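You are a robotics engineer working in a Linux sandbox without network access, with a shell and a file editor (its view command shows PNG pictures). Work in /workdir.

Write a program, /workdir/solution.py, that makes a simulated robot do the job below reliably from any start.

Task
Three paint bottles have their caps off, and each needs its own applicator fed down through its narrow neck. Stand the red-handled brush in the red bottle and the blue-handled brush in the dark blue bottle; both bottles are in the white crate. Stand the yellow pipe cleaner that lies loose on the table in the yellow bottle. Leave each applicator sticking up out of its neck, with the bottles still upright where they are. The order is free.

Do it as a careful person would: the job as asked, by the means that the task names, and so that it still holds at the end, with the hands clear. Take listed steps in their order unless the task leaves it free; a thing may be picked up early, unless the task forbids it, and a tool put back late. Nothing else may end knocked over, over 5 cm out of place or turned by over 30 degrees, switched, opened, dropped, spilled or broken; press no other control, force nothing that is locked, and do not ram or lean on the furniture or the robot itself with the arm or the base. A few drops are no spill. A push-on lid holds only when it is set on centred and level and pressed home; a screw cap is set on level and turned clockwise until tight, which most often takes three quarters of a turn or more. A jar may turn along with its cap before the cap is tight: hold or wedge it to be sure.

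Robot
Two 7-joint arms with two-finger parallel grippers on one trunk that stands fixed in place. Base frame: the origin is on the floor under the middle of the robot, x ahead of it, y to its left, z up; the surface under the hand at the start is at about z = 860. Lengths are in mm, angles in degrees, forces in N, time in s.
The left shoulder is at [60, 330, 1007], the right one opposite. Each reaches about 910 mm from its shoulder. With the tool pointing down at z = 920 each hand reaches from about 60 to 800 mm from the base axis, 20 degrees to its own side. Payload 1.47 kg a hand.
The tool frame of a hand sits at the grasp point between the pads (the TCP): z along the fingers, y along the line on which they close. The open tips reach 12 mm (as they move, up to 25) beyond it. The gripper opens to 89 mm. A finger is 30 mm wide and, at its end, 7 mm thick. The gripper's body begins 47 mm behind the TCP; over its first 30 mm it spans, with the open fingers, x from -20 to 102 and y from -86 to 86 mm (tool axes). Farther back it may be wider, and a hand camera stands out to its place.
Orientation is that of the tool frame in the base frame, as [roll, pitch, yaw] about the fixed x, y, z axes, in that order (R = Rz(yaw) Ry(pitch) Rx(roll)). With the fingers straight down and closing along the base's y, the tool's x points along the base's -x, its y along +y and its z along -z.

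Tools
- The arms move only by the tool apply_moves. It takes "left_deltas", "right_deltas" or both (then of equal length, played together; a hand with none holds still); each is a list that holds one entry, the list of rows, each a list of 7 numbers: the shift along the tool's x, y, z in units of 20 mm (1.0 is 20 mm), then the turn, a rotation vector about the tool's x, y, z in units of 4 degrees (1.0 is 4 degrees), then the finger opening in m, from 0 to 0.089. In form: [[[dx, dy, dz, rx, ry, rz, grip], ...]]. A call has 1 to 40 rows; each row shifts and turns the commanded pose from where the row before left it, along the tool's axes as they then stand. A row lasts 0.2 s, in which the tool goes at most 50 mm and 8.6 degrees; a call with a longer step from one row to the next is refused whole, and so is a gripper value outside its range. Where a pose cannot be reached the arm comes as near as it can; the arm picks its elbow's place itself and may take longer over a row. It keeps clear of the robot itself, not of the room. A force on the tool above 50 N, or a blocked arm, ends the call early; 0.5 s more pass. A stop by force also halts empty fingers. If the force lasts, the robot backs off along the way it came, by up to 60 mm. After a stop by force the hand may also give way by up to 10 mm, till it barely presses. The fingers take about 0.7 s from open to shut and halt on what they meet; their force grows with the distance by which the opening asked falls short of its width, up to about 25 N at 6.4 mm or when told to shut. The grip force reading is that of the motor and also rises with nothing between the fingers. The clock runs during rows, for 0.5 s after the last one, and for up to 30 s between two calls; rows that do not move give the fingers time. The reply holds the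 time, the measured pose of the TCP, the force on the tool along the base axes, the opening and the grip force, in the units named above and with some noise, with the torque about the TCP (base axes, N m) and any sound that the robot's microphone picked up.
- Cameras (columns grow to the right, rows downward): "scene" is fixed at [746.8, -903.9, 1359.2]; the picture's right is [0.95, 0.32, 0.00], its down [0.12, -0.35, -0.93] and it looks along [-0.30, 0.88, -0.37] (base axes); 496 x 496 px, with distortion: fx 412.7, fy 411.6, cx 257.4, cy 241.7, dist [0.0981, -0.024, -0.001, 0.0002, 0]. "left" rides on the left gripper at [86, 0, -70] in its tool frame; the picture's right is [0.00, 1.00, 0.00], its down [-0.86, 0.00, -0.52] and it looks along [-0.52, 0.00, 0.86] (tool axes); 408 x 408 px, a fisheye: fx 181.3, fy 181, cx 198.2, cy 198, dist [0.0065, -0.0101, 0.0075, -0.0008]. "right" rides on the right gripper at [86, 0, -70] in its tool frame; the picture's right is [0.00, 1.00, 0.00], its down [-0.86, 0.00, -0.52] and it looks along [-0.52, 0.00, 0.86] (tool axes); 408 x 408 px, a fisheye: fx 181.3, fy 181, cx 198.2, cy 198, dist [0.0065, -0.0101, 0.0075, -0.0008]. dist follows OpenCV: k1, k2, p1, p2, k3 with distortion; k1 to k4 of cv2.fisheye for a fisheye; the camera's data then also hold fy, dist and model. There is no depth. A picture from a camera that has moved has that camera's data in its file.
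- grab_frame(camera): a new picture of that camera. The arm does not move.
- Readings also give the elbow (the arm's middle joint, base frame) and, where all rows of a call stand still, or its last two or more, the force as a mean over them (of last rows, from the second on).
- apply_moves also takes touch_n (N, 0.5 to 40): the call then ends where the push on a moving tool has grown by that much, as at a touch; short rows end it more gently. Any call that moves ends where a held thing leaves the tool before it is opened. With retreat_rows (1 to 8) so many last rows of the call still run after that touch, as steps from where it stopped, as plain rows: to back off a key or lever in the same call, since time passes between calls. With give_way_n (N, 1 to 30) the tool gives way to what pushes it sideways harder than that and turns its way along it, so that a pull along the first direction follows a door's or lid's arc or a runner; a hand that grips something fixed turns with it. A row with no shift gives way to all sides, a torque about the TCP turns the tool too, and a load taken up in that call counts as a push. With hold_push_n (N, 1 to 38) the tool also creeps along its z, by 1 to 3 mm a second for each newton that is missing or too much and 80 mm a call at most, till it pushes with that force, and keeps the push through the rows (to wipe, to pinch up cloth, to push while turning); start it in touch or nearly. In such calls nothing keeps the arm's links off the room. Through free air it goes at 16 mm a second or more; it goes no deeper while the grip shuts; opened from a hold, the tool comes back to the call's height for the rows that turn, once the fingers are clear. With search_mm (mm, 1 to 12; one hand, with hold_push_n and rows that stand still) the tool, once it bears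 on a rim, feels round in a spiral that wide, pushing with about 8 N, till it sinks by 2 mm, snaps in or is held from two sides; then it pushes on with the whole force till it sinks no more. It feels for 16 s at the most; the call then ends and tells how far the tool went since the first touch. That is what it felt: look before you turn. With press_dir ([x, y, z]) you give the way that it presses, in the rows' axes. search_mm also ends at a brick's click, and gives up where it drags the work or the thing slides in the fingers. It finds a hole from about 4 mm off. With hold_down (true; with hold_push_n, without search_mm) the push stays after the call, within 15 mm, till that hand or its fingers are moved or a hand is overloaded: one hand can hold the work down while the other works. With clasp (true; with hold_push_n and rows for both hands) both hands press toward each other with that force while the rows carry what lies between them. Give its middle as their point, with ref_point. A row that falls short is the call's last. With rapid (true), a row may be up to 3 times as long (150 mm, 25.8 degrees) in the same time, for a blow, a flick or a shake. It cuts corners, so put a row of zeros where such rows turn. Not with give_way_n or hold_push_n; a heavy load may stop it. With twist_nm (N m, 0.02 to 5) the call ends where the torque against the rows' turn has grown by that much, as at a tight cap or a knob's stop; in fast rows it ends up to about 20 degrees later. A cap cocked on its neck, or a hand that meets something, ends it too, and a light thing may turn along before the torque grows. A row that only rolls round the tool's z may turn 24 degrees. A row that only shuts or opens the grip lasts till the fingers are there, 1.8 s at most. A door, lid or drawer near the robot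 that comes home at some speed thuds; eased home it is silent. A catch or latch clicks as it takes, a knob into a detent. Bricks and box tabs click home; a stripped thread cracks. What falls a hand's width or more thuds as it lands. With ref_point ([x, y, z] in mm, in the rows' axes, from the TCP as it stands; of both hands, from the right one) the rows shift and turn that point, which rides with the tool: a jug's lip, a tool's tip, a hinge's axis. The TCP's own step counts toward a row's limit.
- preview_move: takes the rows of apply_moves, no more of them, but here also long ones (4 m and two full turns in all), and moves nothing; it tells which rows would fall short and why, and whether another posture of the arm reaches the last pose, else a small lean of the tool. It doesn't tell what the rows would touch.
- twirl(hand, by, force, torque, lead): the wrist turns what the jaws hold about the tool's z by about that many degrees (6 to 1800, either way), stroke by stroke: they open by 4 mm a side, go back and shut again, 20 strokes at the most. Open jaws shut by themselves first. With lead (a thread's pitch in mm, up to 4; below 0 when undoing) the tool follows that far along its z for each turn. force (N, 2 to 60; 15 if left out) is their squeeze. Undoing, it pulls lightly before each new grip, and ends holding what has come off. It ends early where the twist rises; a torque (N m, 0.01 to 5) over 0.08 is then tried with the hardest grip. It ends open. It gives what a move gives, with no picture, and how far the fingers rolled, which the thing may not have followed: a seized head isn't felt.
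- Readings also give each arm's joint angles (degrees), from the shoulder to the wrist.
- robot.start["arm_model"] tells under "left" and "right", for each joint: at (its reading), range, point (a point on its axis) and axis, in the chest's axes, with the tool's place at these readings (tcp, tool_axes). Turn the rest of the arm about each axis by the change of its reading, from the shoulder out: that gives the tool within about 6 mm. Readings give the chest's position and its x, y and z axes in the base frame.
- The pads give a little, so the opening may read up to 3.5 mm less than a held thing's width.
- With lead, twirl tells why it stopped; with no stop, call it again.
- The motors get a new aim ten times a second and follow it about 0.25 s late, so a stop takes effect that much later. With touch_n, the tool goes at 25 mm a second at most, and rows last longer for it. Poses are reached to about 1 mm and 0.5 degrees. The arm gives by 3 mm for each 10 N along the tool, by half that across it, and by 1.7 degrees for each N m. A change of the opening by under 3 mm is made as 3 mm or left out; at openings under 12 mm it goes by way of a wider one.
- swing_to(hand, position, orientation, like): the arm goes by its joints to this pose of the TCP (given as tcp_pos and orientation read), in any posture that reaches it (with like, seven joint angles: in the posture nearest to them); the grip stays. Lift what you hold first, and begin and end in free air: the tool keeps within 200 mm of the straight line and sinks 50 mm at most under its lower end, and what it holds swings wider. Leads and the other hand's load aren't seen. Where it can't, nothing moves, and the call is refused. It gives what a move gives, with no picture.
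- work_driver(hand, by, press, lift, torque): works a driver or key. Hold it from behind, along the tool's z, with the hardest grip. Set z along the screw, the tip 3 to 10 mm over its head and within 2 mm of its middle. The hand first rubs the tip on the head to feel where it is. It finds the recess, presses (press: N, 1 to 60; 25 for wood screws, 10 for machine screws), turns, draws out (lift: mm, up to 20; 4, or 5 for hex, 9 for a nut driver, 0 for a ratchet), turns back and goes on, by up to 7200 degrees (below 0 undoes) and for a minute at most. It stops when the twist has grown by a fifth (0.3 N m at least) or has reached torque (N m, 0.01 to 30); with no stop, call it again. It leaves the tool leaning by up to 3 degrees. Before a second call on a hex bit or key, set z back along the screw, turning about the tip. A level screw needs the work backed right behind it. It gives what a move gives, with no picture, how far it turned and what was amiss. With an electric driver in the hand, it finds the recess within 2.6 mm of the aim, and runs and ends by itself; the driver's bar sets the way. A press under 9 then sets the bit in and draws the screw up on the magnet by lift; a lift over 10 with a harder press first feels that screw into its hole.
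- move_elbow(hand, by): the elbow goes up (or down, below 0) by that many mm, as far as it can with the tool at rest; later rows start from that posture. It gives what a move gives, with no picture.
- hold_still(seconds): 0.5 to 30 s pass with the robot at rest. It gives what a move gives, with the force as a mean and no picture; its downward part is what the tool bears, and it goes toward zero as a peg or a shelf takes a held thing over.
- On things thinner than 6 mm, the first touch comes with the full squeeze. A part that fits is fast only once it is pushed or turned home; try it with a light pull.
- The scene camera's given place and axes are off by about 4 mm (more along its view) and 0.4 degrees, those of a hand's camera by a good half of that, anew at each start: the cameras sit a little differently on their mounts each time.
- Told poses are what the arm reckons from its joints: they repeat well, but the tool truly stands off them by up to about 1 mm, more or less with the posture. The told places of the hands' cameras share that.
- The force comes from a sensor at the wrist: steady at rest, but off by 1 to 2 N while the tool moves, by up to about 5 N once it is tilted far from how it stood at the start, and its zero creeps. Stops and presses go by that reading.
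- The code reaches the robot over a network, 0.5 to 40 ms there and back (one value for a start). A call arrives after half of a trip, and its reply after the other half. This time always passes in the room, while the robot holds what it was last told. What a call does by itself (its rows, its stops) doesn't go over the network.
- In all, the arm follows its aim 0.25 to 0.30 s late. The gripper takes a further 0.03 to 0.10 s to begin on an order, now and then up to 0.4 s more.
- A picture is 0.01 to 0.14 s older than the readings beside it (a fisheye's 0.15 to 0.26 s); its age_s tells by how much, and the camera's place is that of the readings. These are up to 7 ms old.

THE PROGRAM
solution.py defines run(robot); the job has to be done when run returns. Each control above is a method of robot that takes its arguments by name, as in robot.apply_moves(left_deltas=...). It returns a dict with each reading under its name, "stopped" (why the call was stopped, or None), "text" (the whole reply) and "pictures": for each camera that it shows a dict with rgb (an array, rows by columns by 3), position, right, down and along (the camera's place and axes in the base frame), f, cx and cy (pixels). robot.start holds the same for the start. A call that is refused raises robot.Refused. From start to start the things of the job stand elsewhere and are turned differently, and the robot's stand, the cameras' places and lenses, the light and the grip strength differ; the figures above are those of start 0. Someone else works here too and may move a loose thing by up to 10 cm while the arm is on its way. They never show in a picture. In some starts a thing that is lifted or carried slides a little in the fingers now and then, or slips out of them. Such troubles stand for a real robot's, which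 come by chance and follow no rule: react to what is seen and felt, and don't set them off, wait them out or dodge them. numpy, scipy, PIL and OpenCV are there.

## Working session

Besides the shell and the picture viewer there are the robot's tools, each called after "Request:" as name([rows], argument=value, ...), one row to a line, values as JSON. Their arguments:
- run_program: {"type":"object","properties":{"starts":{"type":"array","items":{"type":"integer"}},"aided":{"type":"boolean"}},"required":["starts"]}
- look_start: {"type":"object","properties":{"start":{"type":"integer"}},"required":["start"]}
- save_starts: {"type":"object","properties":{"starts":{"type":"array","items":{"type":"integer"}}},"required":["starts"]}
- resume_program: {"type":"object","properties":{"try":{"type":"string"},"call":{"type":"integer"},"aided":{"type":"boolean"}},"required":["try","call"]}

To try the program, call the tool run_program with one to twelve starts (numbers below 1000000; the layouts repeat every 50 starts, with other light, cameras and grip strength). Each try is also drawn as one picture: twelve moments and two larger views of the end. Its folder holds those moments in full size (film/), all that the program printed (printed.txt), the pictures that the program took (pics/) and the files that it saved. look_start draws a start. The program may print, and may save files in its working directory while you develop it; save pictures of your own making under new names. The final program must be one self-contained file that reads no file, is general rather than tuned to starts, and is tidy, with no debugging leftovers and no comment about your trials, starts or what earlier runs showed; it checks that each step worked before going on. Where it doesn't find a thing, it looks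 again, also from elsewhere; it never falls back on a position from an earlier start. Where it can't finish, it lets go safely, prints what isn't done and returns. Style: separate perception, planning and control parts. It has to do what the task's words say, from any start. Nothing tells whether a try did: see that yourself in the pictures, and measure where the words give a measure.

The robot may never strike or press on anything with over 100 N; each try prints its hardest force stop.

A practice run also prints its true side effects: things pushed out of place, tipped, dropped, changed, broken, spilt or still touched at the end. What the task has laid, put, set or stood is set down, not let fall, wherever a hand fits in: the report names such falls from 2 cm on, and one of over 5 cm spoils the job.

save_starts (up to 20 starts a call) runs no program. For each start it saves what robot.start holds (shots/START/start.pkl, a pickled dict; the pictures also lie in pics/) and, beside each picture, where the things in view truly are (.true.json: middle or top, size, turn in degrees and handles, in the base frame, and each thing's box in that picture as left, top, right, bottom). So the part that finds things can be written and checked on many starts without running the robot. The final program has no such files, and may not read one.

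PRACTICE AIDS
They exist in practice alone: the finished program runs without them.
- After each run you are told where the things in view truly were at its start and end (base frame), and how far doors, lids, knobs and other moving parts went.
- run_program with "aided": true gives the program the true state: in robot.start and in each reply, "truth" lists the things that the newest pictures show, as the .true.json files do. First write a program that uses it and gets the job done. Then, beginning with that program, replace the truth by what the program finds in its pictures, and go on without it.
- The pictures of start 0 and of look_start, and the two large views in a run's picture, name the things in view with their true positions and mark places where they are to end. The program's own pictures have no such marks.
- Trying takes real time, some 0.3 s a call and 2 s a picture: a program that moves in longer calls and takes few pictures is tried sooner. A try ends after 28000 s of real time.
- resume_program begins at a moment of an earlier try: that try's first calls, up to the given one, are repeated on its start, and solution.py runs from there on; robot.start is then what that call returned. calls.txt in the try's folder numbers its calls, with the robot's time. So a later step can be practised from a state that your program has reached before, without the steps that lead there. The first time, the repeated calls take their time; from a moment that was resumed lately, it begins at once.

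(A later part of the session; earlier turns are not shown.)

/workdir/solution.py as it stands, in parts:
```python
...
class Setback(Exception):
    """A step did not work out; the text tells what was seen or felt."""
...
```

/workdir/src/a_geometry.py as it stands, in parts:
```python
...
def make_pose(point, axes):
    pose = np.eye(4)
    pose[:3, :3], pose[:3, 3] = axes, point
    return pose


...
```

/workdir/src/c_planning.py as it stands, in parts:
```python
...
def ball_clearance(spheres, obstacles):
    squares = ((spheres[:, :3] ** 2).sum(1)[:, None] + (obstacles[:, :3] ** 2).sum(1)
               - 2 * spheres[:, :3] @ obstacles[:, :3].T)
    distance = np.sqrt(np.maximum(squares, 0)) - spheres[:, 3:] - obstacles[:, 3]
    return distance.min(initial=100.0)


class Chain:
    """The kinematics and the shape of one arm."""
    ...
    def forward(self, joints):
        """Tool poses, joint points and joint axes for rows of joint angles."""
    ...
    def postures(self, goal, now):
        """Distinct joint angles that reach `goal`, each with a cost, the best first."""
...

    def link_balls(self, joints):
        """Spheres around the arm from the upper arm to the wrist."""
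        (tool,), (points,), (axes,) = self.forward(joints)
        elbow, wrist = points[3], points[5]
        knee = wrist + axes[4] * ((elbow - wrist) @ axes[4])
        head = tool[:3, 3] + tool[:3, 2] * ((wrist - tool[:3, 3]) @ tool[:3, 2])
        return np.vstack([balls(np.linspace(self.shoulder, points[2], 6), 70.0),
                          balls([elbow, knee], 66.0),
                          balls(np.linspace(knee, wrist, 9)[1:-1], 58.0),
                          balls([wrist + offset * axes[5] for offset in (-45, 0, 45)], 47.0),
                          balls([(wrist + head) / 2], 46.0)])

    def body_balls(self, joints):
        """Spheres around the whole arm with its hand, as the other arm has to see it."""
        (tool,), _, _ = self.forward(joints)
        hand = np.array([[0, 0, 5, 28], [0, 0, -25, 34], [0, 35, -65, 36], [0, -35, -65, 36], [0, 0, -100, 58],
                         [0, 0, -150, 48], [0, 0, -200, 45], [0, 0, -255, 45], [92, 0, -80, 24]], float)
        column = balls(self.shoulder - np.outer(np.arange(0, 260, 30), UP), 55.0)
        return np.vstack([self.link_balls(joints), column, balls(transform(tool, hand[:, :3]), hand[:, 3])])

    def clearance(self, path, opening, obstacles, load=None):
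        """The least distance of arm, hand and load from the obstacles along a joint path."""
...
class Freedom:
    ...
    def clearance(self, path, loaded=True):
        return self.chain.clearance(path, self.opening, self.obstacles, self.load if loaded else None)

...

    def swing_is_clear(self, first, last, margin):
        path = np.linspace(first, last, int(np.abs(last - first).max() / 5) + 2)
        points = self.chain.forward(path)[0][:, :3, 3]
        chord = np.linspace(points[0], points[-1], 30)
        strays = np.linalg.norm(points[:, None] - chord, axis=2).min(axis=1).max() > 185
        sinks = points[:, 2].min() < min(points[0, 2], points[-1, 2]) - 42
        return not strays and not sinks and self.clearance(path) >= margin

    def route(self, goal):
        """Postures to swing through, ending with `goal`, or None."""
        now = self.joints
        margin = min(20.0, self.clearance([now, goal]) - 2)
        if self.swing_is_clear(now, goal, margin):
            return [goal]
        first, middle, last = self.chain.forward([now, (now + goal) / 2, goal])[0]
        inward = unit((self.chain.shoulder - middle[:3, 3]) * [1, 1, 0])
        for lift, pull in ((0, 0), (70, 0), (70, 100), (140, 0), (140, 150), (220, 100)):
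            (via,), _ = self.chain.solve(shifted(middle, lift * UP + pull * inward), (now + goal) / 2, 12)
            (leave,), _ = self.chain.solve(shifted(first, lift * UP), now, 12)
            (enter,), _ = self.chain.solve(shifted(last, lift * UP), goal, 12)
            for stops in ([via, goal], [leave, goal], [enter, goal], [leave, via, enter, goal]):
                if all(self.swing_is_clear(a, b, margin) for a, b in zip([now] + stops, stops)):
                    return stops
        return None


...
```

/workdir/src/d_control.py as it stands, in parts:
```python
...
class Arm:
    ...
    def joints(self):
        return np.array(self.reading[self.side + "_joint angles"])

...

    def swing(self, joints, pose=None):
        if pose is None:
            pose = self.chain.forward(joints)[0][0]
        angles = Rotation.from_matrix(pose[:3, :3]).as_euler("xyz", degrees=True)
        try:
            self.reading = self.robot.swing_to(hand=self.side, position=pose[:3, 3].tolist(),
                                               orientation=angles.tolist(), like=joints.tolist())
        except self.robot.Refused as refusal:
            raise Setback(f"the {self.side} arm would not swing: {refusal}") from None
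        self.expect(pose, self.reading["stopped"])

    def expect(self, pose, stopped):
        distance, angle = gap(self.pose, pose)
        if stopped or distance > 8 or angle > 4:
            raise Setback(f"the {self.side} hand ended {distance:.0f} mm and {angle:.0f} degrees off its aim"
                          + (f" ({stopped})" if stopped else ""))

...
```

```bash
cd /workdir; cat dev/base.py | head -40; cat dev/show.py; cat > dev/lib.py <<'EOF'
import glob, pickle, sys, numpy as np
src = ''.join(open(f).read() for f in sorted(glob.glob('/workdir/src/*.py')))
open('/tmp/srcall.py','w').write(src)
sys.path.insert(0,'/tmp')
import importlib, srcall
from srcall import *
np.set_printoptions(precision=1, suppress=True, linewidth=170)
def load(run):
    return pickle.load(open(glob.glob(f'/workdir/runs/{run}*/log.pkl')[0], 'rb'))
def pose_of(r, side):
    return make_pose(r[side + '_tcp_pos'], Rotation.from_euler('xyz', r[side + '_orientation'], degrees=True).as_matrix())
EOF
cat > /tmp/t.py <<'EOF'
import sys; sys.path.insert(0,'/workdir/dev')
from lib import *
start, log = load('006')
print(log[-1][:3])
r = log[-3][2]
print(r['text'])
c = Chain(start,'right'); print(c.low, c.high, c.shoulder)
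a = np.array(r['right_joint angles']); b = np.array(log[-1][1]['like'])
path = np.linspace(a,b,12); T,P,A = c.forward(path)
cl = Chain(start,'left')
for q,t,p in zip(path,T,P): print(q, t[:3,3], 'elbow',p[3], 'wrist', p[5], ball_clearance(c.body_balls(q), cl.body_balls(np.array(r['left_joint angles']))))
EOF
python3 /tmp/t.py
```

```text
import numpy as np, cv2, pickle
from scipy.spatial.transform import Rotation as Rot
def unit(v):
    v=np.asarray(v,float); return v/np.linalg.norm(v)
def frame(z,xh):
    z=unit(z); x=unit(np.asarray(xh,float)-z*np.dot(xh,z)); return np.column_stack([x,np.cross(z,x),z])
def rpy(R): return Rot.from_matrix(R).as_euler('xyz',degrees=True).tolist()
CAM=np.array([86.,0,-70]); 
class B:
    def __init__(s,robot):
        s.r=robot; s.last=robot.start; s.grip={'left':0.089,'right':0.089}; s.shots=[]
    def pose(s,h):
        return np.array(s.last[h+'_tcp_pos'],float),Rot.from_euler('xyz',s.last[h+'_orientation'],degrees=True).as_matrix()
    def rows(s,h,p1,R1,step=40,turn=8,grip=None):
        p,R=s.pose(h); g=s.grip[h] if grip is None else grip
        rv=Rot.from_matrix(R.T@R1).as_rotvec()
        n=max(1,int(np.ceil(max(np.linalg.norm(p1-p)/step,np.degrees(np.linalg.norm(rv))/turn))))
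        d=(np.asarray(p1)-p)/n; out=[]
        for i in range(n):
            out.append(list(R.T@d/20)+list(np.degrees(rv/n)/4)+[g]); R=R@Rot.from_rotvec(rv/n).as_matrix()
        return [[float(x) for x in r] for r in out]
    def move(s,h,p1,R1=None,step=40,turn=8,grip=None,**k):
        if R1 is None: R1=s.pose(h)[1]
        p1=np.asarray(p1,float)
        rows=s.rows(h,p1,R1,step,turn,grip)
        if grip is not None: s.grip[h]=grip
        for i in range(0,len(rows),40):
            s.last=s.r.apply_moves(**{h+'_deltas':[rows[i:i+40]]},**k)
            if s.last['stopped']: break
        s.rep(h,p1,R1)
    def rep(s,h,p1,R1):
        p,R=s.pose(h)
        print(h,'t',s.last['time'],'to',np.round(p1),'err',np.round(p-p1,1),round(np.degrees(Rot.from_matrix(R.T@R1).magnitude()),1),'q',s.last[h+'_joint angles'],'F',s.last[h+'_ft_force'],'op',s.last[h+'_opening'],s.last['stopped'],list(s.last.get('pictures',{})))
    def swing(s,h,p1,R1,like=None):
        k={} if like is None else {'like':[float(x) for x in like]}
        try: s.last=s.r.swing_to(hand=h,position=[float(x) for x in p1],orientation=rpy(R1),**k)
        except s.r.Refused as e: print('refused',e); return
        s.rep(h,np.asarray(p1),R1)
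    def jaws(s,h,g):
        s.grip[h]=g; s.last=s.r.apply_moves(**{h+'_deltas':[[[0,0,0,0,0,0,g]]]}); s.rep(h,*s.pose(h))
import sys,pickle,cv2,numpy as np
# show.py pkl out scale cols tags...
S=pickle.load(open(sys.argv[1],'rb')); out=sys.argv[2]; sc=float(sys.argv[3]); cols=int(sys.argv[4]); ims=[]
for t in sys.argv[5:]:
    crop=None
    if ':' in t: t,c=t.split(':'); crop=[int(x) for x in c.split(',')]
    s=S[int(t)] if t.isdigit() else [x for x in S if x[0]==t][0]
    im=s[2]['rgb'][:,:,::-1]
    if crop: im=im[crop[1]:crop[3],crop[0]:crop[2]]
    im=cv2.resize(im,None,fx=sc,fy=sc,interpolation=cv2.INTER_CUBIC); cv2.putText(im,t,(3,14),0,0.55,(0,255,0),1); ims.append(im)
h=max(i.shape[0] for i in ims); w=max(i.shape[1] for i in ims); rows=(len(ims)+cols-1)//cols
c=np.zeros((rows*h,cols*w,3),np.uint8)
for k,i in enumerate(ims): c[k//cols*h:k//cols*h+i.shape[0],k%cols*w:k%cols*w+i.shape[1]]=i
cv2.imwrite(out,c)
('swing_to', {'hand': 'right', 'position': [420.86959885271256, -18.139853785753992, 1159.9365020984967], 'orientation': [-153.33487900965446, -89.77639329306949, 38.33470401984987], 'like': [13.40168855287261, -6.506737909334915, -0.1301647267924607, 145.05208096951804, -59.549839266806565, -65.62959304616166, 34.88495916090747]}, 'it found no way there; nothing moved')
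time: 39.9
left_tcp_pos: [330.9, 469.9, 1200.0]
left_orientation: [-179.8, -14.9, 20.0]
left_ft_force: [0.0, 0.3, 0.2]
left_wrist_torque: [-0.03, 0.0, -0.01]
left_opening: 88.8
left_grip_force: 0.1
left_joint angles: [-27.9, -39.9, -0.6, 116.7, 1.6, 88.4, -8.2]
left_elbow: [-70.9, 262.0, 1265.9]
right_tcp_pos: [263.2, 137.9, 1084.8]
right_orientation: [179.9, 0.2, -7.1]
right_ft_force: [0.2, -0.1, -0.4]
right_wrist_torque: [0.01, 0.03, 0.0]
right_opening: 9.2
right_grip_force: 27.8
right_joint angles: [61.4, 6.6, 5.4, 89.7, -0.4, 83.9, 74.0]
right_elbow: [97.1, -252.0, 1292.1]
right joints allow a turn about the tool's z of: [100.0, -250.0]
chest position: [0.3, 0.2, 1006.7]
chest axes: [[1.0, 0.0, -0.0001], [0.0, 1.0, -0.0001], [0.0001, 0.0001, 1.0]]
[-175. -116. -175.   31. -175.  -95. -175.] [175. 118. 175. 181. 175. 178. 175.] [  60.1 -329.9 1006.7]
[61.4  6.6  5.4 89.7 -0.4 83.9 74. ] [ 263.7  137.5 1084.4] elbow [  96.7 -252.4 1291.8] wrist [ 234.9   68.  1331.4] 100.0
[57.   5.4  4.9 94.7 -5.8 70.3 70.4] [ 336.6  142.3 1079.7] elbow [  99.7 -260.6 1293.5] wrist [ 265.1   48.7 1309.6] 100.0
[ 52.7   4.2   4.4  99.8 -11.2  56.7  66.9] [ 402.2  138.3 1082.7] elbow [ 101.6 -268.8 1295.1] wrist [ 292.7   25.7 1287.6] 100.0
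[ 48.3   3.    3.9 104.8 -16.5  43.1  63.3] [ 457.   128.3 1091.1] elbow [ 102.5 -276.9 1296.5] wrist [ 317.    -0.6 1265.5] 100.0
[ 43.9   1.8   3.4 109.8 -21.9  29.5  59.8] [ 498.6  114.7 1102.5] elbow [ 102.4 -284.8 1297.9] wrist [ 337.6  -29.8 1243.5] 100.0
[ 39.6   0.6   2.9 114.9 -27.3  15.9  56.2] [ 525.8   99.3 1114.7] elbow [ 101.4 -292.4 1299.1] wrist [ 354.1  -61.2 1221.6] 100.0
[ 35.2  -0.5   2.4 119.9 -32.7   2.3  52.7] [ 538.5   83.1 1125.9] elbow [  99.4 -299.5 1300.2] wrist [ 366.1  -94.3 1199.9] 100.0
[ 30.9  -1.7   1.9 124.9 -38.  -11.3  49.1] [ 537.2   66.5 1135. ] elbow [  96.6 -306.1 1301.2] wrist [ 373.5 -128.4 1178.6] 100.0
[ 26.5  -2.9   1.4 130.  -43.4 -24.8  45.6] [ 523.    49.1 1142. ] elbow [  93.  -312.1 1302. ] wrist [ 376.2 -162.8 1157.6] 100.0
[ 22.1  -4.1   0.9 135.  -48.8 -38.4  42. ] [ 497.6   29.8 1147.6] elbow [  88.8 -317.4 1302.7] wrist [ 374.  -196.7 1137.3] 100.0
[ 17.8  -5.3   0.4 140.  -54.2 -52.   38.4] [ 462.8    7.8 1153.1] elbow [  83.9 -321.9 1303.3] wrist [ 367.1 -229.4 1117.5] 100.0
[ 13.4  -6.5  -0.1 145.1 -59.5 -65.6  34.9] [ 420.9  -18.1 1159.9] elbow [  78.6 -325.6 1303.8] wrist [ 355.8 -260.3 1098.4] 100.0
```

```bash
cd /workdir; python3 - <<'EOF'
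import re
p='src/c_planning.py'; s=open(p).read()
old=s[s.index("    def swing_is_clear(self"):s.index("    def route(self")]
new='''    def swing_is_clear(self, first, last, margin):
        path = np.linspace(first, last, int(np.abs(last - first).max() / 5) + 2)
        return self.clearance(path) >= margin

'''
s=s.replace(old,new)
old=s[s.index("    def link_balls(self"):]
s=s.replace("    def link_balls(self",'''    def swings_wide(self, first, last):
        """Whether the tool strays far from the straight line between two postures."""
        points = self.forward(np.linspace(first, last, 15))[0][:, :3, 3]
        strays = np.linalg.norm(points - np.linspace(points[0], points[-1], 15), axis=1).max()
        return strays > 150 or points[:, 2].min() < min(points[0, 2], points[-1, 2]) - 35

    def link_balls(self''')
open(p,'w').write(s)
p='src/d_control.py'; s=open(p).read()
old=s[s.index("    def swing(self"):s.index("    def expect(self")]
new='''    def swing(self, joints, pose=None):
        """Goes by the joints; a wide or refused swing is made in halves."""
        pose = self.chain.forward(joints)[0][0] if pose is None else pose
        if not self.chain.swings_wide(self.joints, joints):
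            angles = Rotation.from_matrix(pose[:3, :3]).as_euler("xyz", degrees=True)
            try:
                self.reading = self.robot.swing_to(hand=self.side, position=pose[:3, 3].tolist(),
                                                   orientation=angles.tolist(), like=joints.tolist())
                return self.expect(pose, self.reading["stopped"])
            except self.robot.Refused as refusal:
                if np.abs(joints - self.joints).max() < 25:
                    raise Setback(f"the {self.side} arm would not swing: {refusal}") from None
        self.swing((self.joints + joints) / 2)
        self.swing(joints, pose)

'''
s=s.replace(old,new)
open(p,'w').write(s)
EOF
cat > build.sh <<'EOF'
#!/bin/sh
cd /workdir
cat src/a_*.py src/b_*.py src/c_*.py src/d_*.py dev/aided_job.py dev/hook.py > solution.py
EOF
chmod +x build.sh; ./build.sh
```

```text
(no output)
```

Request:
run_program(starts=[2], aided=true)

```text
start 2: the program ran to its end; ended at 251 s after 205 calls; force stops 0; side effects: none; picture: runs/007_start2/film.png
truly, at the start (base frame, mm): art brush middle [369.0, 37.0, 865.0], turned 18.0 degrees; paint red top [800.0, 87.0, 871.0], turned 180.0 degrees; art brush middle [276.0, 136.0, 865.0], turned 173.0 degrees; paint blue top [848.0, 124.0, 871.0], turned 180.0 degrees; pipe cleaner middle [226.0, -172.0, 855.0], turned 90.0 degrees; paint yellow top [363.0, -183.0, 864.0], turned 62.0 degrees; paint bottle middle [363.0, -183.0, 933.0], turned 62.0 degrees; paint bowl middle [543.0, -153.0, 918.0], turned 180.0 degrees; paint bowl middle [543.0, -153.0, 910.0], turned 180.0 degrees; paint bowl middle [543.0, -153.0, 903.0], turned 180.0 degrees; paint bowl middle [543.0, -153.0, 895.0],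 turned 180.0 degrees; paint bowl middle [543.0, -153.0, 888.0], turned 180.0 degrees; left snap tab of the clear bead box middle [488.0, -313.0, 890.0], turned to -0.0 degrees (shut 0.0, open 60.0); scribbled scrap middle [474.0, 209.0, 860.0], turned -152.0 degrees; mixing pot middle [500.0, 345.0, 890.0], turned 180.0 degrees; craft feather middle [667.0, -160.0, 931.0], turned 147.0 degrees
truly, at the end (base frame, mm): art brush middle [798.0, 87.0, 983.0], turned -5.0 degrees; paint red top [800.0, 87.0, 871.0], turned 180.0 degrees; art brush middle [845.0, 125.0, 983.0], turned -25.0 degrees; paint blue top [848.0, 124.0, 871.0], turned 180.0 degrees; pipe cleaner middle [286.0, -119.0, 863.0], turned 70.0 degrees; paint yellow top [363.0, -183.0, 864.0], turned 62.0 degrees; right snap tab of the clear bead box middle [492.0, -453.0, 890.0], turned to -0.0 degrees (shut 0.0, open 60.0); mixing pot middle [500.0, 345.0, 890.0], turned 180.0 degrees; left snap tab of the clear bead box middle [488.0, -313.0, 890.0], turned to -0.0 degrees (shut 0.0, open 60.0); clear bead box lid middle [545.0, -381.0, 892.0], turned to -0.0 degrees (shut 0.0, open 100.0); wooden plaque middle [510.0, 560.0, 864.0], turned 180.0 degrees; left snap tab of the frosted bead box middle [510.0, -643.0, 890.0], turned to -0.0 degrees (shut 0.0, open 60.0); paint bottle middle [363.0, -183.0, 933.0], turned 62.0 degrees; wooden stirrer middle [550.0, 490.0, 861.0], turned 176.0 degrees; clear bead box middle [544.0, -381.0, 875.0], turned -179.0 degrees; rubber stamp middle [490.0, 680.0, 899.0], turned -102.0 degrees
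truly, parts that move: left snap tab of the clear bead box turns from 0 (shut) to 60 (open) degrees: -0 at the start, -0 to -0 on the way, -0 at the end; right snap tab of the clear bead box turns from 0 (shut) to 60 (open) degrees: -0 at the start, -0 to -0 on the way, -0 at the end; clear bead box lid turns from 0 (shut) to 100 (open) degrees: -0 at the start, -0 to -0 on the way, -0 at the end; left snap tab of the frosted bead box turns from 0 (shut) to 60 (open) degrees: -0 at the start, -0 to -0 on the way, -0 at the end; craft glue pump slides from 0 (shut) to 13 (open) mm: -0 at the start, -0 to -0 on the way, -0 at the end
87.0, 983.0], 'size': [225.0, 9.0, 10.0], 'yaw': -5.0, 'tilt': 88, 'foot_top_z': [870.0, 1096.0]}, {'name': 'art brush', 'centre': [845.0, 125.0, 983.0], 'size': [225.0, 9.0, 10.0], 'yaw': -25.0, 'tilt': 89, 'foot_top_z': [871.0, 1096.0]}, {'name': 'pipe cleaner', 'centre': [286.0, -119.0, 863.0], 'size': [10.0, 24.0, 167.0], 'yaw': 70.0, 'tilt': 90, 'foot_top_z': [855.0, 870.0]}, {'name': 'paint bottle', 'centre': [363.0, -183.0, 933.0], 'size': [52.0, 52.0, 146.0], 'yaw': 62.0, 'tilt': 0, 'foot_top_z': [860.0, 1006.0]}]
  #203 246s swing do/park/travel/swing r [330.8, -470.3, 1200.3] q [-28, -39, 0, 116, 1, 88, -8] F [0.2, 0.2, 0.1] w 40.0 
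     planned [-29, -40, 0, 117, 2, 88, -9]
  #204 249s swing park/travel/swing/swing l [506.5, 215.9, 1129.3] q [16, -29, -1, 134, -1, 38, -2] F [0.4, 0.3, 0.6] w 55.2 
  #205 251s swing park/travel/swing/swing l [330.2, 469.3, 1199.9] q [-27, -40, 0, 116, 1, 88, -8] F [0.3, 0.1, 0.9] w 55.2 
     planned [-29, -40, 0, 117, 2, 88, -9]
cpu 3.7



............................................................................................................................................................................................................................................................................................................................................................................................................................................................................................................................................................................................................................................................................................................................................................................................................................................................................................................................................................................................................................................................................................................................................................................................................................................................................................................................................................................................................................................................................................................................................................
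```

View /workdir/runs/007_start2/film.png

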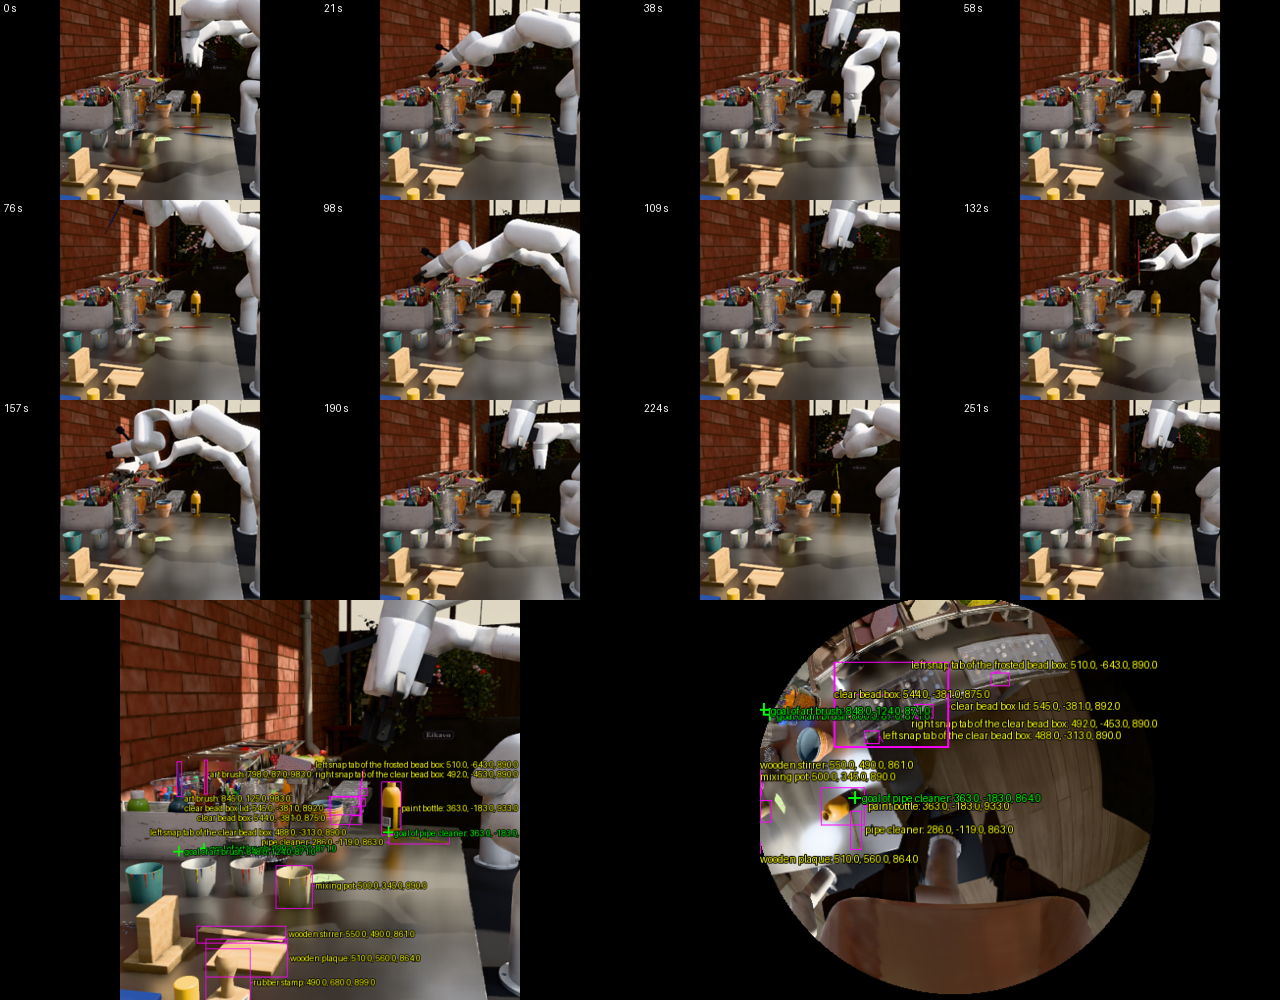

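```bash
cd /workdir; grep -v planned runs/007_start2/printed.txt | cut -c1-210 | sed -n '27,230p' | sed 's/travel\/swing//' | head -215
```

```text
  #26 27s swing do/park/ l [329.4, 470.5, 1199.9] q [-27, -39, 0, 116, 1, 88, -8] F [0.0, 0.0, 0.4] w 88.8 
  #27 29s apply do/jaws r [329.7, -470.3, 1200.2] q [-27, -40, -1, 116, 1, 88, -8] F [0.0, 0.2, 0.0] w 23.6 
  #28 31s swing do//swing r [447.1, -194.9, 1166.1] q [18, -16, 0, 103, 1, 86, 32] F [0.0, 0.1, 0.0] w 23.6 
  #29 33s swing do//swing r [263.3, 136.9, 1085.2] q [63, 6, 3, 90, 0, 83, 73] F [0.0, 0.2, 0.4] w 23.6 
  #30 pic right do/look
  #31 35s apply do/line r [263.6, 137.8, 903.0] q [62, 11, 4, 113, -1, 54, 74] F [0.0, -0.1, 0.0] w 23.6 
  #32 pic right do/look
  #33 36s apply do/line r [263.3, 137.9, 888.8] q [62, 12, 4, 114, -1, 52, 74] F [0.1, 0.1, 0.1] w 23.6 
  #34 38s apply do/feel r [263.6, 138.3, 885.3] q [62, 13, 4, 114, -1, 52, 74] F [0.1, -0.1, 0.7] w 23.6 stopped in row 6 (right hand): the force on the tool changed by as much as was asked; the 
touch True
  #35 39s apply do/line r [263.7, 138.4, 885.3] q [62, 13, 4, 114, -1, 52, 74] F [0.1, -0.1, 0.5] w 23.6 
  #36 40s apply do/jaws r [263.7, 138.3, 885.3] q [62, 13, 4, 114, -1, 52, 74] F [0.2, -0.2, 0.6] w 9.2 
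  #37 42s apply do/line r [264.1, 136.8, 1085.2] q [60, 6, 6, 89, 0, 84, 73] F [0.2, 0.2, -0.2] w 9.2 
  #38 pic right do/look
  #39 44s swing do//swing r [533.7, 91.9, 1120.8] q [45, 0, -5, 117, -28, 9, 53] F [0.3, -0.2, 0.0] w 9.2 
solution.py:637: UserWarning: Gimbal lock detected. Setting third angle to zero since it is not possible to uniquely determine all angles.
  arm.swing(joints, pose)
  refused swing_to it found no way there; nothing moved
  #41 45s swing do//swing/swing r [518.4, 43.8, 1144.9] q [37, -3, -10, 131, -44, -27, 43] F [0.7, -0.5, 0.1] w 9.2 
solution.py:601: UserWarning: Gimbal lock detected. Setting third angle to zero since it is not possible to uniquely determine all angles.
  self.swing(joints, pose)
  #42 47s swing do//swing/swing r [420.6, -17.9, 1160.8] q [15, -6, -2, 145, -59, -65, 34] F [0.8, -0.4, 0.3] w 9.2 
  #43 pic right do/look
  #44 48s apply do/jaws l [330.1, 470.0, 1199.9] q [-27, -39, 0, 116, 1, 88, -8] F [0.2, 0.1, 0.4] w 34.0 
  #45 52s swing do//swing l [462.8, 430.7, 1293.2] q [46, -25, -17, 112, 101, -66, -108] F [0.8, 0.1, -0.2] w 34.0 
  #46 55s swing do//swing/swing l [389.1, 147.6, 1512.8] q [44, -39, -14, 132, -15, -34, 8] F [1.8, 0.0, -2.5] w 34.0 
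  #47 58s swing do//swing/swing l [341.1, 74.7, 1163.8] q [44, -54, -13, 153, -125, -1, 114] F [1.4, 0.1, -1.1] w 34.0 
  #48 pic left do/look
  #49 59s swing do//swing l [346.2, 64.8, 1115.9] q [18, -34, -6, 146, -107, -38, 84] F [0.8, 0.4, -0.9] w 34.0 
  #50 60s swing do//swing l [390.1, 109.9, 1164.0] q [-3, -13, -2, 139, -90, -73, 54] F [1.2, -0.2, -1.8] w 34.0 
  #51 pic left do/look
  #52 63s swing do/ l [394.3, 61.1, 1293.6] q [10, -13, 3, 90, -133, -62, 126] F [0.3, 0.4, -0.8] w 34.0 
  #53 pic left do/look
  #54 64s apply do/line l [425.7, 8.4, 1258.1] q [11, -7, 8, 90, -135, -52, 127] F [0.8, 0.3, -0.8] w 34.0 
  #55 pic left do/look
  #56 pic right do/look
  #57 65s apply do/jaws l [426.2, 8.5, 1258.0] q [11, -7, 8, 90, -135, -52, 127] F [2.1, 0.3, -0.7] w 5.2 
  #58 66s apply do/jaws r [420.6, -18.1, 1160.7] q [15, -6, -2, 145, -59, -65, 34] F [1.0, -0.5, 0.2] w 39.6 
left force [2.1, 0.3, -0.7] [0.9, 0.3, -1.0]
  #59 68s apply do/line r [382.7, -99.6, 1160.8] q [8, -15, -10, 152, -74, -72, 39] F [1.5, -0.2, 0.4] w 39.6 
  #60 pic right do/look
  #61 pic left do/look
  #62 70s swing do/park//swing r [560.4, -449.5, 1220.8] q [-9, -27, -6, 134, -35, 8, 14] F [0.5, 0.2, -0.2] w 39.6 
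  #63 72s swing do/park//swing r [330.0, -469.8, 1200.3] q [-27, -40, -1, 116, 1, 88, -8] F [-0.3, 0.0, -0.4] w 39.6 
feed -14.661552498442436 0
  refused swing_to it found no way there; nothing moved
  #65 74s swing do//swing/swing l [550.6, -31.0, 1395.5] q [12, 4, 6, 79, -102, -30, 96] F [1.5, 0.5, -1.7] w 5.2 
  refused swing_to it found no way there; nothing moved
  #67 75s swing do//swing/swing/swing l [618.9, -6.0, 1443.0] q [11, 9, 7, 75, -82, -19, 77] F [1.3, 0.2, -1.3] w 5.2 
  #68 76s swing do//swing/swing/swing l [687.2, 37.0, 1460.5] q [14, 15, 2, 69, -65, -8, 62] F [1.3, 0.2, -1.1] w 5.2 
  #69 78s swing do//swing l [839.1, 127.4, 1259.8] q [14, 37, 0, 47, 0, 35, 0] F [1.0, 0.5, -0.2] w 5.2 
  #70 79s apply do/line l [840.2, 127.8, 1229.9] q [14, 34, 0, 56, 0, 28, 0] F [1.2, 0.5, -0.4] w 5.2 
  #71 80s apply do/settle/line l [839.3, 126.5, 1231.0] q [14, 34, 0, 56, 0, 28, 0] F [1.0, 0.6, -0.3] w 5.2 
  #72 83s swing do/ r [824.8, -6.2, 1089.5] q [19, 43, 0, 60, 56, 29, -66] F [0.4, 0.0, 0.2] w 39.6 
  #73 pic right do/look
  #74 pic left do/look
  #75 87s apply do/feel l [839.3, 128.2, 1184.7] q [14, 32, 0, 67, 0, 20, 0] F [0.7, 0.3, -0.6] w 5.2 
touch False
  #76 pic right do/look
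  #77 92s apply do/feel l [838.9, 127.8, 1075.7] q [14, 35, 0, 81, 0, 3, 0] F [0.7, 0.1, -0.3] w 5.2 
touch False
  #78 95s apply do/feel l [840.1, 126.9, 1068.3] q [14, 35, 0, 81, 0, 2, 0] F [1.1, 0.3, 0.8] w 5.2 stopped in row 13 (left hand): the force on the tool changed by as much as was asked; the 
touch True
depth [ -1.2   0.7 141.9] 143.0
  #79 pic right do/look
  #80 96s apply do/jaws l [840.1, 127.0, 1068.6] q [14, 35, 0, 81, 0, 2, 0] F [0.9, 0.4, 0.0] w 55.2 
  #81 pic right do/look
  #82 98s apply do/line l [764.6, 147.5, 1112.7] q [13, 17, 0, 101, 0, 0, 0] F [0.9, 0.4, -0.6] w 55.2 
  #83 pic left do/look
  #84 pic right do/look
[{'name': 'art brush', 'centre': [369.0, 37.0, 865.0], 'size': [225.0, 9.0, 10.0], 'yaw': 18.0, 'tilt': 0, 'foot_top_z': [860.0, 870.0]}, {'name': 'art brush', 'centre': [845.0, 125.0, 983.0], 'size': [225.0, 9
  #85 101s swing do/park/ r [330.8, -469.3, 1199.8] q [-27, -39, 0, 116, 1, 88, -8] F [-0.3, 0.1, -0.2] w 39.6 
  #86 104s swing do/look_neck/ l [734.3, 64.9, 1078.6] q [24, 20, -1, 94, -70, 23, 77] F [0.8, 0.2, -0.2] w 55.2 
  #87 pic left do/look_neck/look
  #88 106s swing do/look_neck/ l [736.4, 147.8, 1078.7] q [15, 15, 0, 99, -3, 19, 15] F [0.3, 0.1, -0.1] w 55.2 
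  #89 pic left do/look_neck/look
  #90 107s swing do/look_neck/ l [752.7, 102.1, 1084.5] q [18, 29, 0, 69, 0, 51, 0] F [0.2, -0.6, 0.5] w 55.2 
  #91 pic left do/look_neck/look
['art brush', 'art brush', 'paint blue', 'pipe cleaner', 'paint yellow', 'long paint stick cap', 'small plastic cup', 'small plastic cup', 'long paint stick', 'paint bottle', 'small plastic cup', 'paint stick c
  #92 109s swing do/park/ l [329.9, 470.5, 1199.2] q [-27, -39, 0, 116, 1, 88, -8] F [-0.2, 0.2, -0.1] w 55.2 
  #93 110s apply do/jaws r [330.7, -469.4, 1199.7] q [-27, -39, 0, 116, 1, 88, -8] F [-0.2, 0.2, 0.0] w 23.6 
  #94 113s swing do/ r [380.9, 41.2, 1084.7] q [42, 2, 7, 94, 0, 82, 31] F [0.1, 0.1, 0.0] w 23.6 
  #95 pic right do/look
  #96 114s apply do/line r [381.8, 39.8, 902.7] q [47, 7, 1, 118, 0, 53, 31] F [0.0, 0.4, -0.1] w 23.6 
  #97 pic right do/look
  #98 115s apply do/line r [380.3, 41.9, 889.8] q [47, 9, 1, 119, 0, 51, 31] F [-0.1, 0.1, 0.0] w 23.6 
  #99 118s apply do/feel r [380.5, 41.0, 885.4] q [47, 9, 1, 119, 0, 50, 31] F [-0.2, -0.2, 0.8] w 23.6 stopped in row 8 (right hand): the force on the tool changed by as much as was asked; the 
touch True
  #100 118s apply do/line r [380.5, 41.0, 885.4] q [47, 9, 1, 119, 0, 50, 31] F [0.0, -0.1, 0.1] w 23.6 
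  #101 119s apply do/jaws r [380.9, 41.3, 885.7] q [47, 9, 1, 119, 0, 51, 31] F [0.1, 0.2, -0.1] w 9.2 
  #102 121s apply do/line r [380.1, 40.1, 1084.7] q [46, 2, 3, 94, 0, 83, 31] F [0.4, 0.1, -0.4] w 9.2 
  #103 pic right do/look
  #104 124s swing do/ r [422.1, -18.9, 1160.2] q [29, -31, 0, 147, 120, 42, 51] F [1.2, -0.4, 0.2] w 9.2 
  #105 pic right do/look
  #106 126s apply do/jaws l [329.7, 470.5, 1199.6] q [-27, -39, 0, 116, 1, 88, -8] F [-0.1, 0.2, 0.5] w 34.4 
  #107 129s swing do//swing l [463.4, 431.0, 1292.8] q [46, -25, -17, 113, 101, -67, -107] F [0.9, -0.1, 0.1] w 34.4 
  #108 132s swing do//swing/swing l [388.7, 142.5, 1510.2] q [44, -39, -14, 132, -15, -35, 8] F [1.8, -0.1, -1.9] w 34.4 
  #109 135s swing do//swing/swing l [341.9, 75.0, 1163.4] q [44, -54, -13, 152, -128, -1, 116] F [1.2, 0.1, -0.8] w 34.4 
  #110 pic left do/look
  #111 137s swing do//swing l [345.3, 65.5, 1112.4] q [18, -33, -6, 146, -109, -38, 85] F [0.8, 0.1, -0.4] w 34.4 
  #112 138s swing do//swing l [391.1, 109.0, 1163.9] q [-3, -13, -3, 139, -91, -72, 55] F [0.9, 0.1, -1.3] w 34.4 
  #113 pic left do/look
  #114 140s swing do/ l [396.6, 61.1, 1293.5] q [9, -12, 3, 89, -133, -62, 126] F [0.7, 0.1, -0.2] w 34.0 
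  #115 pic left do/look
  #116 142s apply do/line l [425.2, 7.4, 1257.7] q [11, -7, 8, 90, -135, -53, 127] F [0.7, 0.1, -0.3] w 34.4 
  #117 142s apply do/settle/line l [426.5, 9.0, 1257.2] q [11, -7, 8, 90, -134, -53, 127] F [0.6, 0.2, -0.5] w 34.4 
  #118 pic left do/look
  #119 pic right do/look
  #120 144s apply do/jaws l [426.8, 8.9, 1257.0] q [11, -7, 8, 90, -134, -53, 127] F [1.6, 0.3, -0.5] w 5.2 
  #121 145s apply do/jaws r [422.4, -18.7, 1160.1] q [29, -31, 0, 147, 120, 43, 50] F [1.1, -0.4, 0.3] w 40.0 
left force [1.6, 0.3, -0.5] [0.8, 0.0, -0.8]
  #122 146s apply do/line r [383.9, -100.3, 1159.0] q [26, -49, -9, 159, 103, 45, 62] F [0.8, -0.6, 0.1] w 40.0 
  #123 pic right do/look
  #124 pic left do/look
  #125 149s swing do/park/ r [329.8, -470.4, 1200.8] q [-27, -40, -1, 116, 1, 88, -8] F [0.2, 0.3, 0.0] w 40.0 
feed -18.191998003664427 17
  refused swing_to it found no way there; nothing moved
  #127 150s swing do//swing l [572.9, -8.6, 1307.0] q [9, 2, 6, 92, -96, -30, 90] F [1.0, 0.4, -0.9] w 5.2 
  refused swing_to it found no way there; nothing moved
  #129 152s swing do//swing/swing l [658.9, 38.8, 1296.9] q [8, 6, 4, 94, -76, -18, 71] F [1.0, 0.2, -0.4] w 5.2 
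  #130 153s swing do//swing/swing l [731.5, 111.9, 1246.8] q [-3, 11, 15, 95, -58, -6, 53] F [1.1, 0.4, -0.5] w 5.2 
  #131 154s apply do/line l [730.8, 109.8, 1217.9] q [14, 14, -6, 88, -94, -9, 93] F [0.2, 0.5, -0.6] w 5.2 
  #132 155s apply do/settle/line l [731.4, 110.2, 1217.4] q [4, 15, 6, 84, -113, -8, 110] F [1.0, 0.8, -0.9] w 5.2 
  #133 157s swing do/ r [760.8, -33.7, 1089.5] q [10, 37, 1, 65, 64, 57, -88] F [1.0, 0.2, 0.4] w 40.0 
  #134 pic right do/look
  #135 pic left do/look
  #136 162s apply do/feel l [742.5, 106.4, 1173.4] q [-8, 19, 24, 84, -134, -1, 125] F [1.1, 0.2, -0.7] w 5.2 
touch False
  #137 pic right do/look
  #138 167s apply do/feel l [785.7, 92.6, 1075.3] q [37, 42, -47, 65, -103, -28, 126] F [0.7, 0.6, -0.1] w 5.2 
touch False
  #139 170s apply do/feel l [787.1, 92.2, 1067.0] q [37, 43, -46, 66, -102, -28, 125] F [1.0, 0.3, 0.5] w 5.2 stopped in row 13 (left hand): the force on the tool changed by as much as was asked; the 
touch True
depth [ -8.6   3.1 141.6] 143.0
  #140 pic right do/look
  #141 171s apply do/jaws l [787.0, 92.0, 1066.6] q [37, 43, -46, 66, -102, -28, 125] F [0.8, 0.3, -0.2] w 55.2 
  #142 pic right do/look
  #143 173s apply do/line l [710.4, 116.4, 1106.9] q [45, 20, -44, 91, -105, -21, 113] F [0.9, 0.0, -0.2] w 55.2 
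  #144 pic left do/look
  #145 pic right do/look
[{'name': 'art brush', 'centre': [798.0, 87.0, 983.0], 'size': [225.0, 9.0, 10.0], 'yaw': -5.0, 'tilt': 88, 'foot_top_z': [870.0, 1096.0]}, {'name': 'art brush', 'centre': [845.0, 125.0, 983.0], 'size': [225.0,
  #146 175s swing do/park/ r [329.4, -470.3, 1199.9] q [-27, -40, -1, 117, 1, 88, -8] F [0.2, 0.2, -0.2] w 40.0 
  #147 178s swing do/look_neck/ l [299.1, -156.3, 1072.4] q [64, -13, 1, 133, -82, 22, 91] F [1.0, 0.3, -0.1] w 55.2 
  #148 pic left do/look_neck/look
  #149 181s swing do/look_neck/ l [355.5, -96.4, 1071.4] q [53, -18, 1, 139, -3, 14, 15] F [0.4, 0.1, 0.0] w 55.2 
  #150 pic left do/look_neck/look
  #151 182s swing do/look_neck/ l [337.4, -140.8, 1077.4] q [59, -8, 0, 119, 0, 38, 0] F [0.3, 0.5, -0.3] w 55.2 
  #152 pic left do/look_neck/look
['art brush', 'art brush', 'paint blue', 'pipe cleaner', 'paint yellow', 'paint bottle', 'paint bowl', 'paint bowl', 'paint bowl', 'paint bowl', 'paint bowl', 'left snap tab of the clear bead box', 'wooden bead
  #153 184s swing do/park//swing l [483.7, 211.0, 1150.4] q [15, -24, 0, 117, 1, 63, -4] F [0.1, 0.2, 0.6] w 55.2 
  #154 186s swing do/park//swing l [330.0, 469.5, 1199.8] q [-27, -40, 0, 116, 1, 88, -8] F [0.2, 0.0, 0.6] w 55.2 
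  #155 187s apply do/jaws r [330.6, -469.8, 1199.9] q [-27, -40, 0, 116, 1, 88, -8] F [0.1, 0.1, 0.1] w 24.0 
  #156 190s swing do/ r [239.8, -169.8, 1084.6] q [44, -46, -1, 135, -1, 91, -136] F [0.0, -0.3, -0.1] w 24.0 
  #157 pic right do/look
  #158 192s apply do/line r [239.7, -168.9, 902.9] q [44, -45, -2, 164, -1, 60, -136] F [0.1, -0.2, -0.1] w 24.0 
  #159 pic right do/look
  #160 193s apply do/line r [239.6, -170.0, 888.9] q [44, -44, -2, 166, -2, 57, -136] F [-0.1, -0.4, -0.1] w 24.0 
  #161 195s apply do/feel r [239.6, -169.9, 885.5] q [44, -44, -2, 167, -2, 56, -136] F [0.2, -0.3, 0.2] w 24.0 stopped in row 7 (right hand): the force on the tool changed by as much as was asked; the 
touch True
  #162 196s apply do/line r [239.7, -169.9, 885.4] q [44, -43, -2, 166, -2, 56, -136] F [0.2, -0.2, -0.1] w 24.0 
  #163 197s apply do/jaws r [239.8, -169.9, 886.1] q [44, -43, -2, 166, -2, 57, -136] F [0.1, 0.0, -0.1] w 3.2 
  #164 198s apply do/line r [238.1, -169.8, 1085.0] q [45, -46, -2, 135, -1, 91, -136] F [0.2, 0.1, 0.1] w 3.2 
  #165 pic right do/look
  #166 201s swing do/ r [426.1, -22.2, 1130.0] q [17, -22, 0, 145, 107, 66, -126] F [1.2, -0.5, 0.3] w 3.2 
  #167 pic right do/look
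  #168 203s apply do/jaws l [329.8, 470.3, 1200.2] q [-27, -40, 0, 116, 1, 88, -8] F [0.3, 0.0, 0.7] w 34.4 
  #169 205s swing do//swing l [482.6, 106.6, 1259.3] q [28, -35, 0, 135, 42, 14, -33] F [1.4, 0.2, -0.4] w 34.4 
  #170 207s swing do//swing l [326.6, 53.5, 1162.9] q [81, -31, 3, 154, 81, -56, -57] F [1.0, 0.2, -0.6] w 34.0 
  #171 pic left do/look
  #172 209s swing do//swing l [379.7, 79.9, 1122.3] q [52, -45, 4, 157, 84, -12, -73] F [1.2, 0.6, -0.6] w 34.4 
  #173 210s swing do//swing l [368.0, 98.1, 1163.2] q [29, -57, 1, 159, 92, 26, -96] F [1.5, -0.1, -1.4] w 34.0 
  #174 pic left do/look
  #175 212s swing do/ l [417.0, 69.4, 1255.6] q [15, -29, 0, 119, 56, 67, -76] F [0.8, 0.2, -0.6] w 34.4 
  #176 pic left do/look
  #177 213s apply do/line l [427.9, 9.4, 1219.2] q [17, -24, 5, 121, 61, 56, -78] F [0.7, 0.3, -0.6] w 34.4 
  #178 214s apply do/settle/line l [429.1, 9.7, 1220.4] q [17, -24, 5, 121, 61, 56, -77] F [0.5, 0.3, -0.9] w 34.4 
  #179 pic left do/look
  #180 pic right do/look
  #181 215s apply do/jaws l [429.3, 9.8, 1219.6] q [17, -24, 5, 121, 61, 57, -78] F [0.6, 0.2, -0.9] w 4.4 stopped in row 1 (right hand): the held thing left the tool; the commanded pose is now the
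  #182 216s apply do/jaws r [426.3, -22.1, 1129.9] q [17, -21, 0, 145, 107, 66, -127] F [1.3, -0.5, 0.4] w 40.0 
left force [0.6, 0.2, -0.9] [0.5, 0.2, -0.9]
  #183 217s apply do/line r [407.4, -110.6, 1129.2] q [10, -29, -10, 151, 93, 76, -123] F [1.5, -0.3, 0.2] w 40.0 
  #184 pic right do/look
  #185 pic left do/look
  #186 220s swing do/park/ r [330.5, -469.7, 1199.8] q [-27, -40, 0, 116, 1, 88, -8] F [0.1, 0.1, 0.0] w 40.0 
feed -59.463275340939 0
  #187 223s swing do/ l [358.5, -175.0, 1215.7] q [54, -13, 5, 121, 3, 11, -2] F [0.9, 0.4, -0.8] w 5.2 
  #188 224s apply do/line l [357.9, -174.0, 1184.5] q [55, -12, 4, 125, 5, 6, -4] F [0.8, 0.3, -0.7] w 5.2 
  #189 224s apply do/settle/line l [358.5, -175.3, 1185.7] q [55, -12, 4, 125, 5, 7, -4] F [0.8, 0.3, -0.5] w 5.2 
  #190 228s swing do/ r [268.2, -245.3, 1086.6] q [-42, -61, -3, 159, 54, 108, -128] F [0.6, -0.4, 0.5] w 40.0 
  #191 pic right do/look
  #192 pic left do/look
  #193 232s apply do/feel l [358.5, -173.8, 1140.2] q [55, -10, 4, 130, 5, 0, -3] F [0.7, 0.4, -0.2] w 5.2 
touch False
  #194 pic right do/look
  #195 237s apply do/feel l [357.9, -174.0, 1043.5] q [61, -1, -1, 138, 1, -17, -1] F [0.4, 0.5, 0.2] w 9.6 
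touch False
  #196 240s apply do/feel l [357.2, -175.1, 1032.0] q [61, 0, -2, 139, -3, -20, 2] F [0.6, 0.5, 0.1] w 10.0 stopped in row 15 (left hand): the force on the tool changed by as much as was asked; the 
touch True
depth [  1.6   1.3 133.3] 130.84594304334183
  #197 pic right do/look
  #198 241s apply do/jaws l [358.2, -174.8, 1032.3] q [60, 0, -2, 139, -3, -20, 3] F [0.8, 0.1, -0.4] w 55.2 
  #199 pic right do/look
  #200 243s apply do/line l [319.1, -106.9, 1076.1] q [60, -20, -2, 151, -4, -11, 3] F [0.8, 0.5, -0.7] w 55.2 
```

```bash
cd /workdir; cat > dev/pics.py <<'EOF'
import sys, glob, pickle, cv2, numpy as np
# pics.py run out scale cols n[:x0,y0,x1,y1]...
S = pickle.load(open(glob.glob(f'/workdir/runs/{sys.argv[1]}*/log.pkl')[0], 'rb'))[1]
out = sys.argv[2]; sc = float(sys.argv[3]); cols = int(sys.argv[4]); ims = []
tags = sys.argv[5:]
crop0 = None
for t in tags:
    crop = crop0
    if t.startswith('crop='): crop0 = [int(x) for x in t[5:].split(',')]; continue
    if ':' in t: t, c = t.split(':'); crop = [int(x) for x in c.split(',')]
    e = S[int(t) - 1]; im = e[2]['pictures'][e[1]['camera']]['rgb'][:, :, ::-1]
    if crop: im = im[crop[1]:crop[3], crop[0]:crop[2]]
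    im = cv2.resize(im, None, fx=sc, fy=sc, interpolation=cv2.INTER_CUBIC); cv2.putText(im, t + e[1]['camera'][0], (3, 14), 0, 0.55, (0, 255, 0), 1); ims.append(im)
h = max(i.shape[0] for i in ims); w = max(i.shape[1] for i in ims); rows = (len(ims) + cols - 1) // cols
c = np.zeros((rows * h, cols * w, 3), np.uint8)
for k, i in enumerate(ims): c[k // cols * h:k // cols * h + i.shape[0], k % cols * w:k % cols * w + i.shape[1]] = i
cv2.imwrite(out, c)
EOF
python3 dev/pics.py 007 v/a.png 1 4 157 159 165 167 171 174 176 179 180 184 185 191 192 194 197 199; python3 - <<'EOF'
import sys; sys.path.insert(0,'/workdir/dev')
from lib import *
start, log = load('007')
print(log[180][2]['text'])
for i,e in enumerate(log):
    if i>160 and isinstance(e[2],dict) and 'truth' in e[2]:
        print(i+1,e[0],[(t['centre'],t['size'],t['yaw'],t['tilt']) for t in e[2]['truth'] if t['name']=='pipe cleaner' and t['centre'][0]<600]) if e[0]=='grab_frame' else None
print(log[194][2]['text'][-400:])
EOF
```

```text
time: 215.0
left_tcp_pos: [429.3, 9.8, 1219.6]
left_orientation: [179.8, -60.1, -78.2]
left_ft_force: [0.6, 0.2, -0.9]
left_mean force: [0.94, 0.46, -0.67]
left_wrist_torque: [-0.21, -0.08, -0.09]
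left_opening: 4.4
left_grip_force: 25.8
left_joint angles: [17.9, -24.2, 5.2, 121.3, 61.0, 57.1, -78.4]
left_elbow: [-9.8, 348.0, 1296.1]
right_tcp_pos: [426.3, -22.1, 1129.9]
right_orientation: [-17.3, -89.9, -84.6]
right_ft_force: [1.3, -0.4, 0.5]
right_mean force: [1.04, -0.78, 0.15]
right_wrist_torque: [-0.12, 0.02, 0.18]
right_opening: 0.0
right_grip_force: 22.7
right_joint angles: [17.1, -21.9, 0.0, 145.3, 107.1, 66.3, -127.0]
right_elbow: [1.9, -348.0, 1297.9]
left joints allow a turn about the tool's z of: [100.0, -260.0]
chest position: [0.2, 0.1, 1006.7]
chest axes: [[1.0, 0.0, 0.0], [0.0, 1.0, 0.0], [0.0, 0.0, 1.0]]
stopped in row 1 (right hand): the held thing left the tool; the commanded pose is now the measured one
165 grab_frame [([225.0, -164.0, 1055.0], [10.0, 24.0, 167.0], 90.0, 90)]
167 grab_frame [([438.0, 6.0, 1143.0], [10.0, 24.0, 167.0], -39.0, 0)]
171 grab_frame [([438.0, 6.0, 1143.0], [10.0, 24.0, 167.0], -39.0, 1)]
174 grab_frame [([438.0, 7.0, 1143.0], [10.0, 24.0, 167.0], -39.0, 1)]
176 grab_frame [([438.0, 6.0, 1143.0], [10.0, 24.0, 167.0], -39.0, 1)]
179 grab_frame [([438.0, 6.0, 1143.0], [10.0, 24.0, 167.0], -39.0, 1)]
180 grab_frame [([438.0, 6.0, 1143.0], [10.0, 24.0, 167.0], -39.0, 1)]
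184 grab_frame [([425.0, 17.0, 1142.0], [10.0, 24.0, 167.0], 23.0, 11)]
185 grab_frame [([425.0, 17.0, 1142.0], [10.0, 24.0, 167.0], 23.0, 11)]
191 grab_frame [([351.0, -170.0, 1108.0], [10.0, 24.0, 167.0], 42.0, 12)]
192 grab_frame [([351.0, -170.0, 1108.0], [10.0, 24.0, 167.0], 42.0, 12)]
194 grab_frame [([351.0, -168.0, 1063.0], [10.0, 24.0, 167.0], 42.0, 12)]
197 grab_frame [([338.0, -157.0, 963.0], [10.0, 24.0, 167.0], 42.0, 29)]
199 grab_frame [([286.0, -119.0, 862.0], [10.0, 24.0, 167.0], 70.0, 90)]
201 grab_frame [([286.0, -119.0, 863.0], [10.0, 24.0, 167.0], 70.0, 90)]
202 grab_frame [([286.0, -119.0, 863.0], [10.0, 24.0, 167.0], 70.0, 90)]
, -56.5, 108.3]
right_ft_force: [0.7, -0.3, 0.4]
right_wrist_torque: [-0.07, 0.06, 0.09]
right_opening: 40.0
right_grip_force: 0.1
right_joint angles: [-42.1, -61.7, -3.4, 159.0, 54.1, 108.3, -128.3]
right_elbow: [-114.9, -176.0, 1191.8]
left joints allow a turn about the tool's z of: [180.0, -180.0]
chest position: [0.2, 0.1, 1006.7]
chest axes: [[1.0, 0.0, 0.0], [0.0, 1.0, 0.0], [0.0, 0.0, 1.0]]
```

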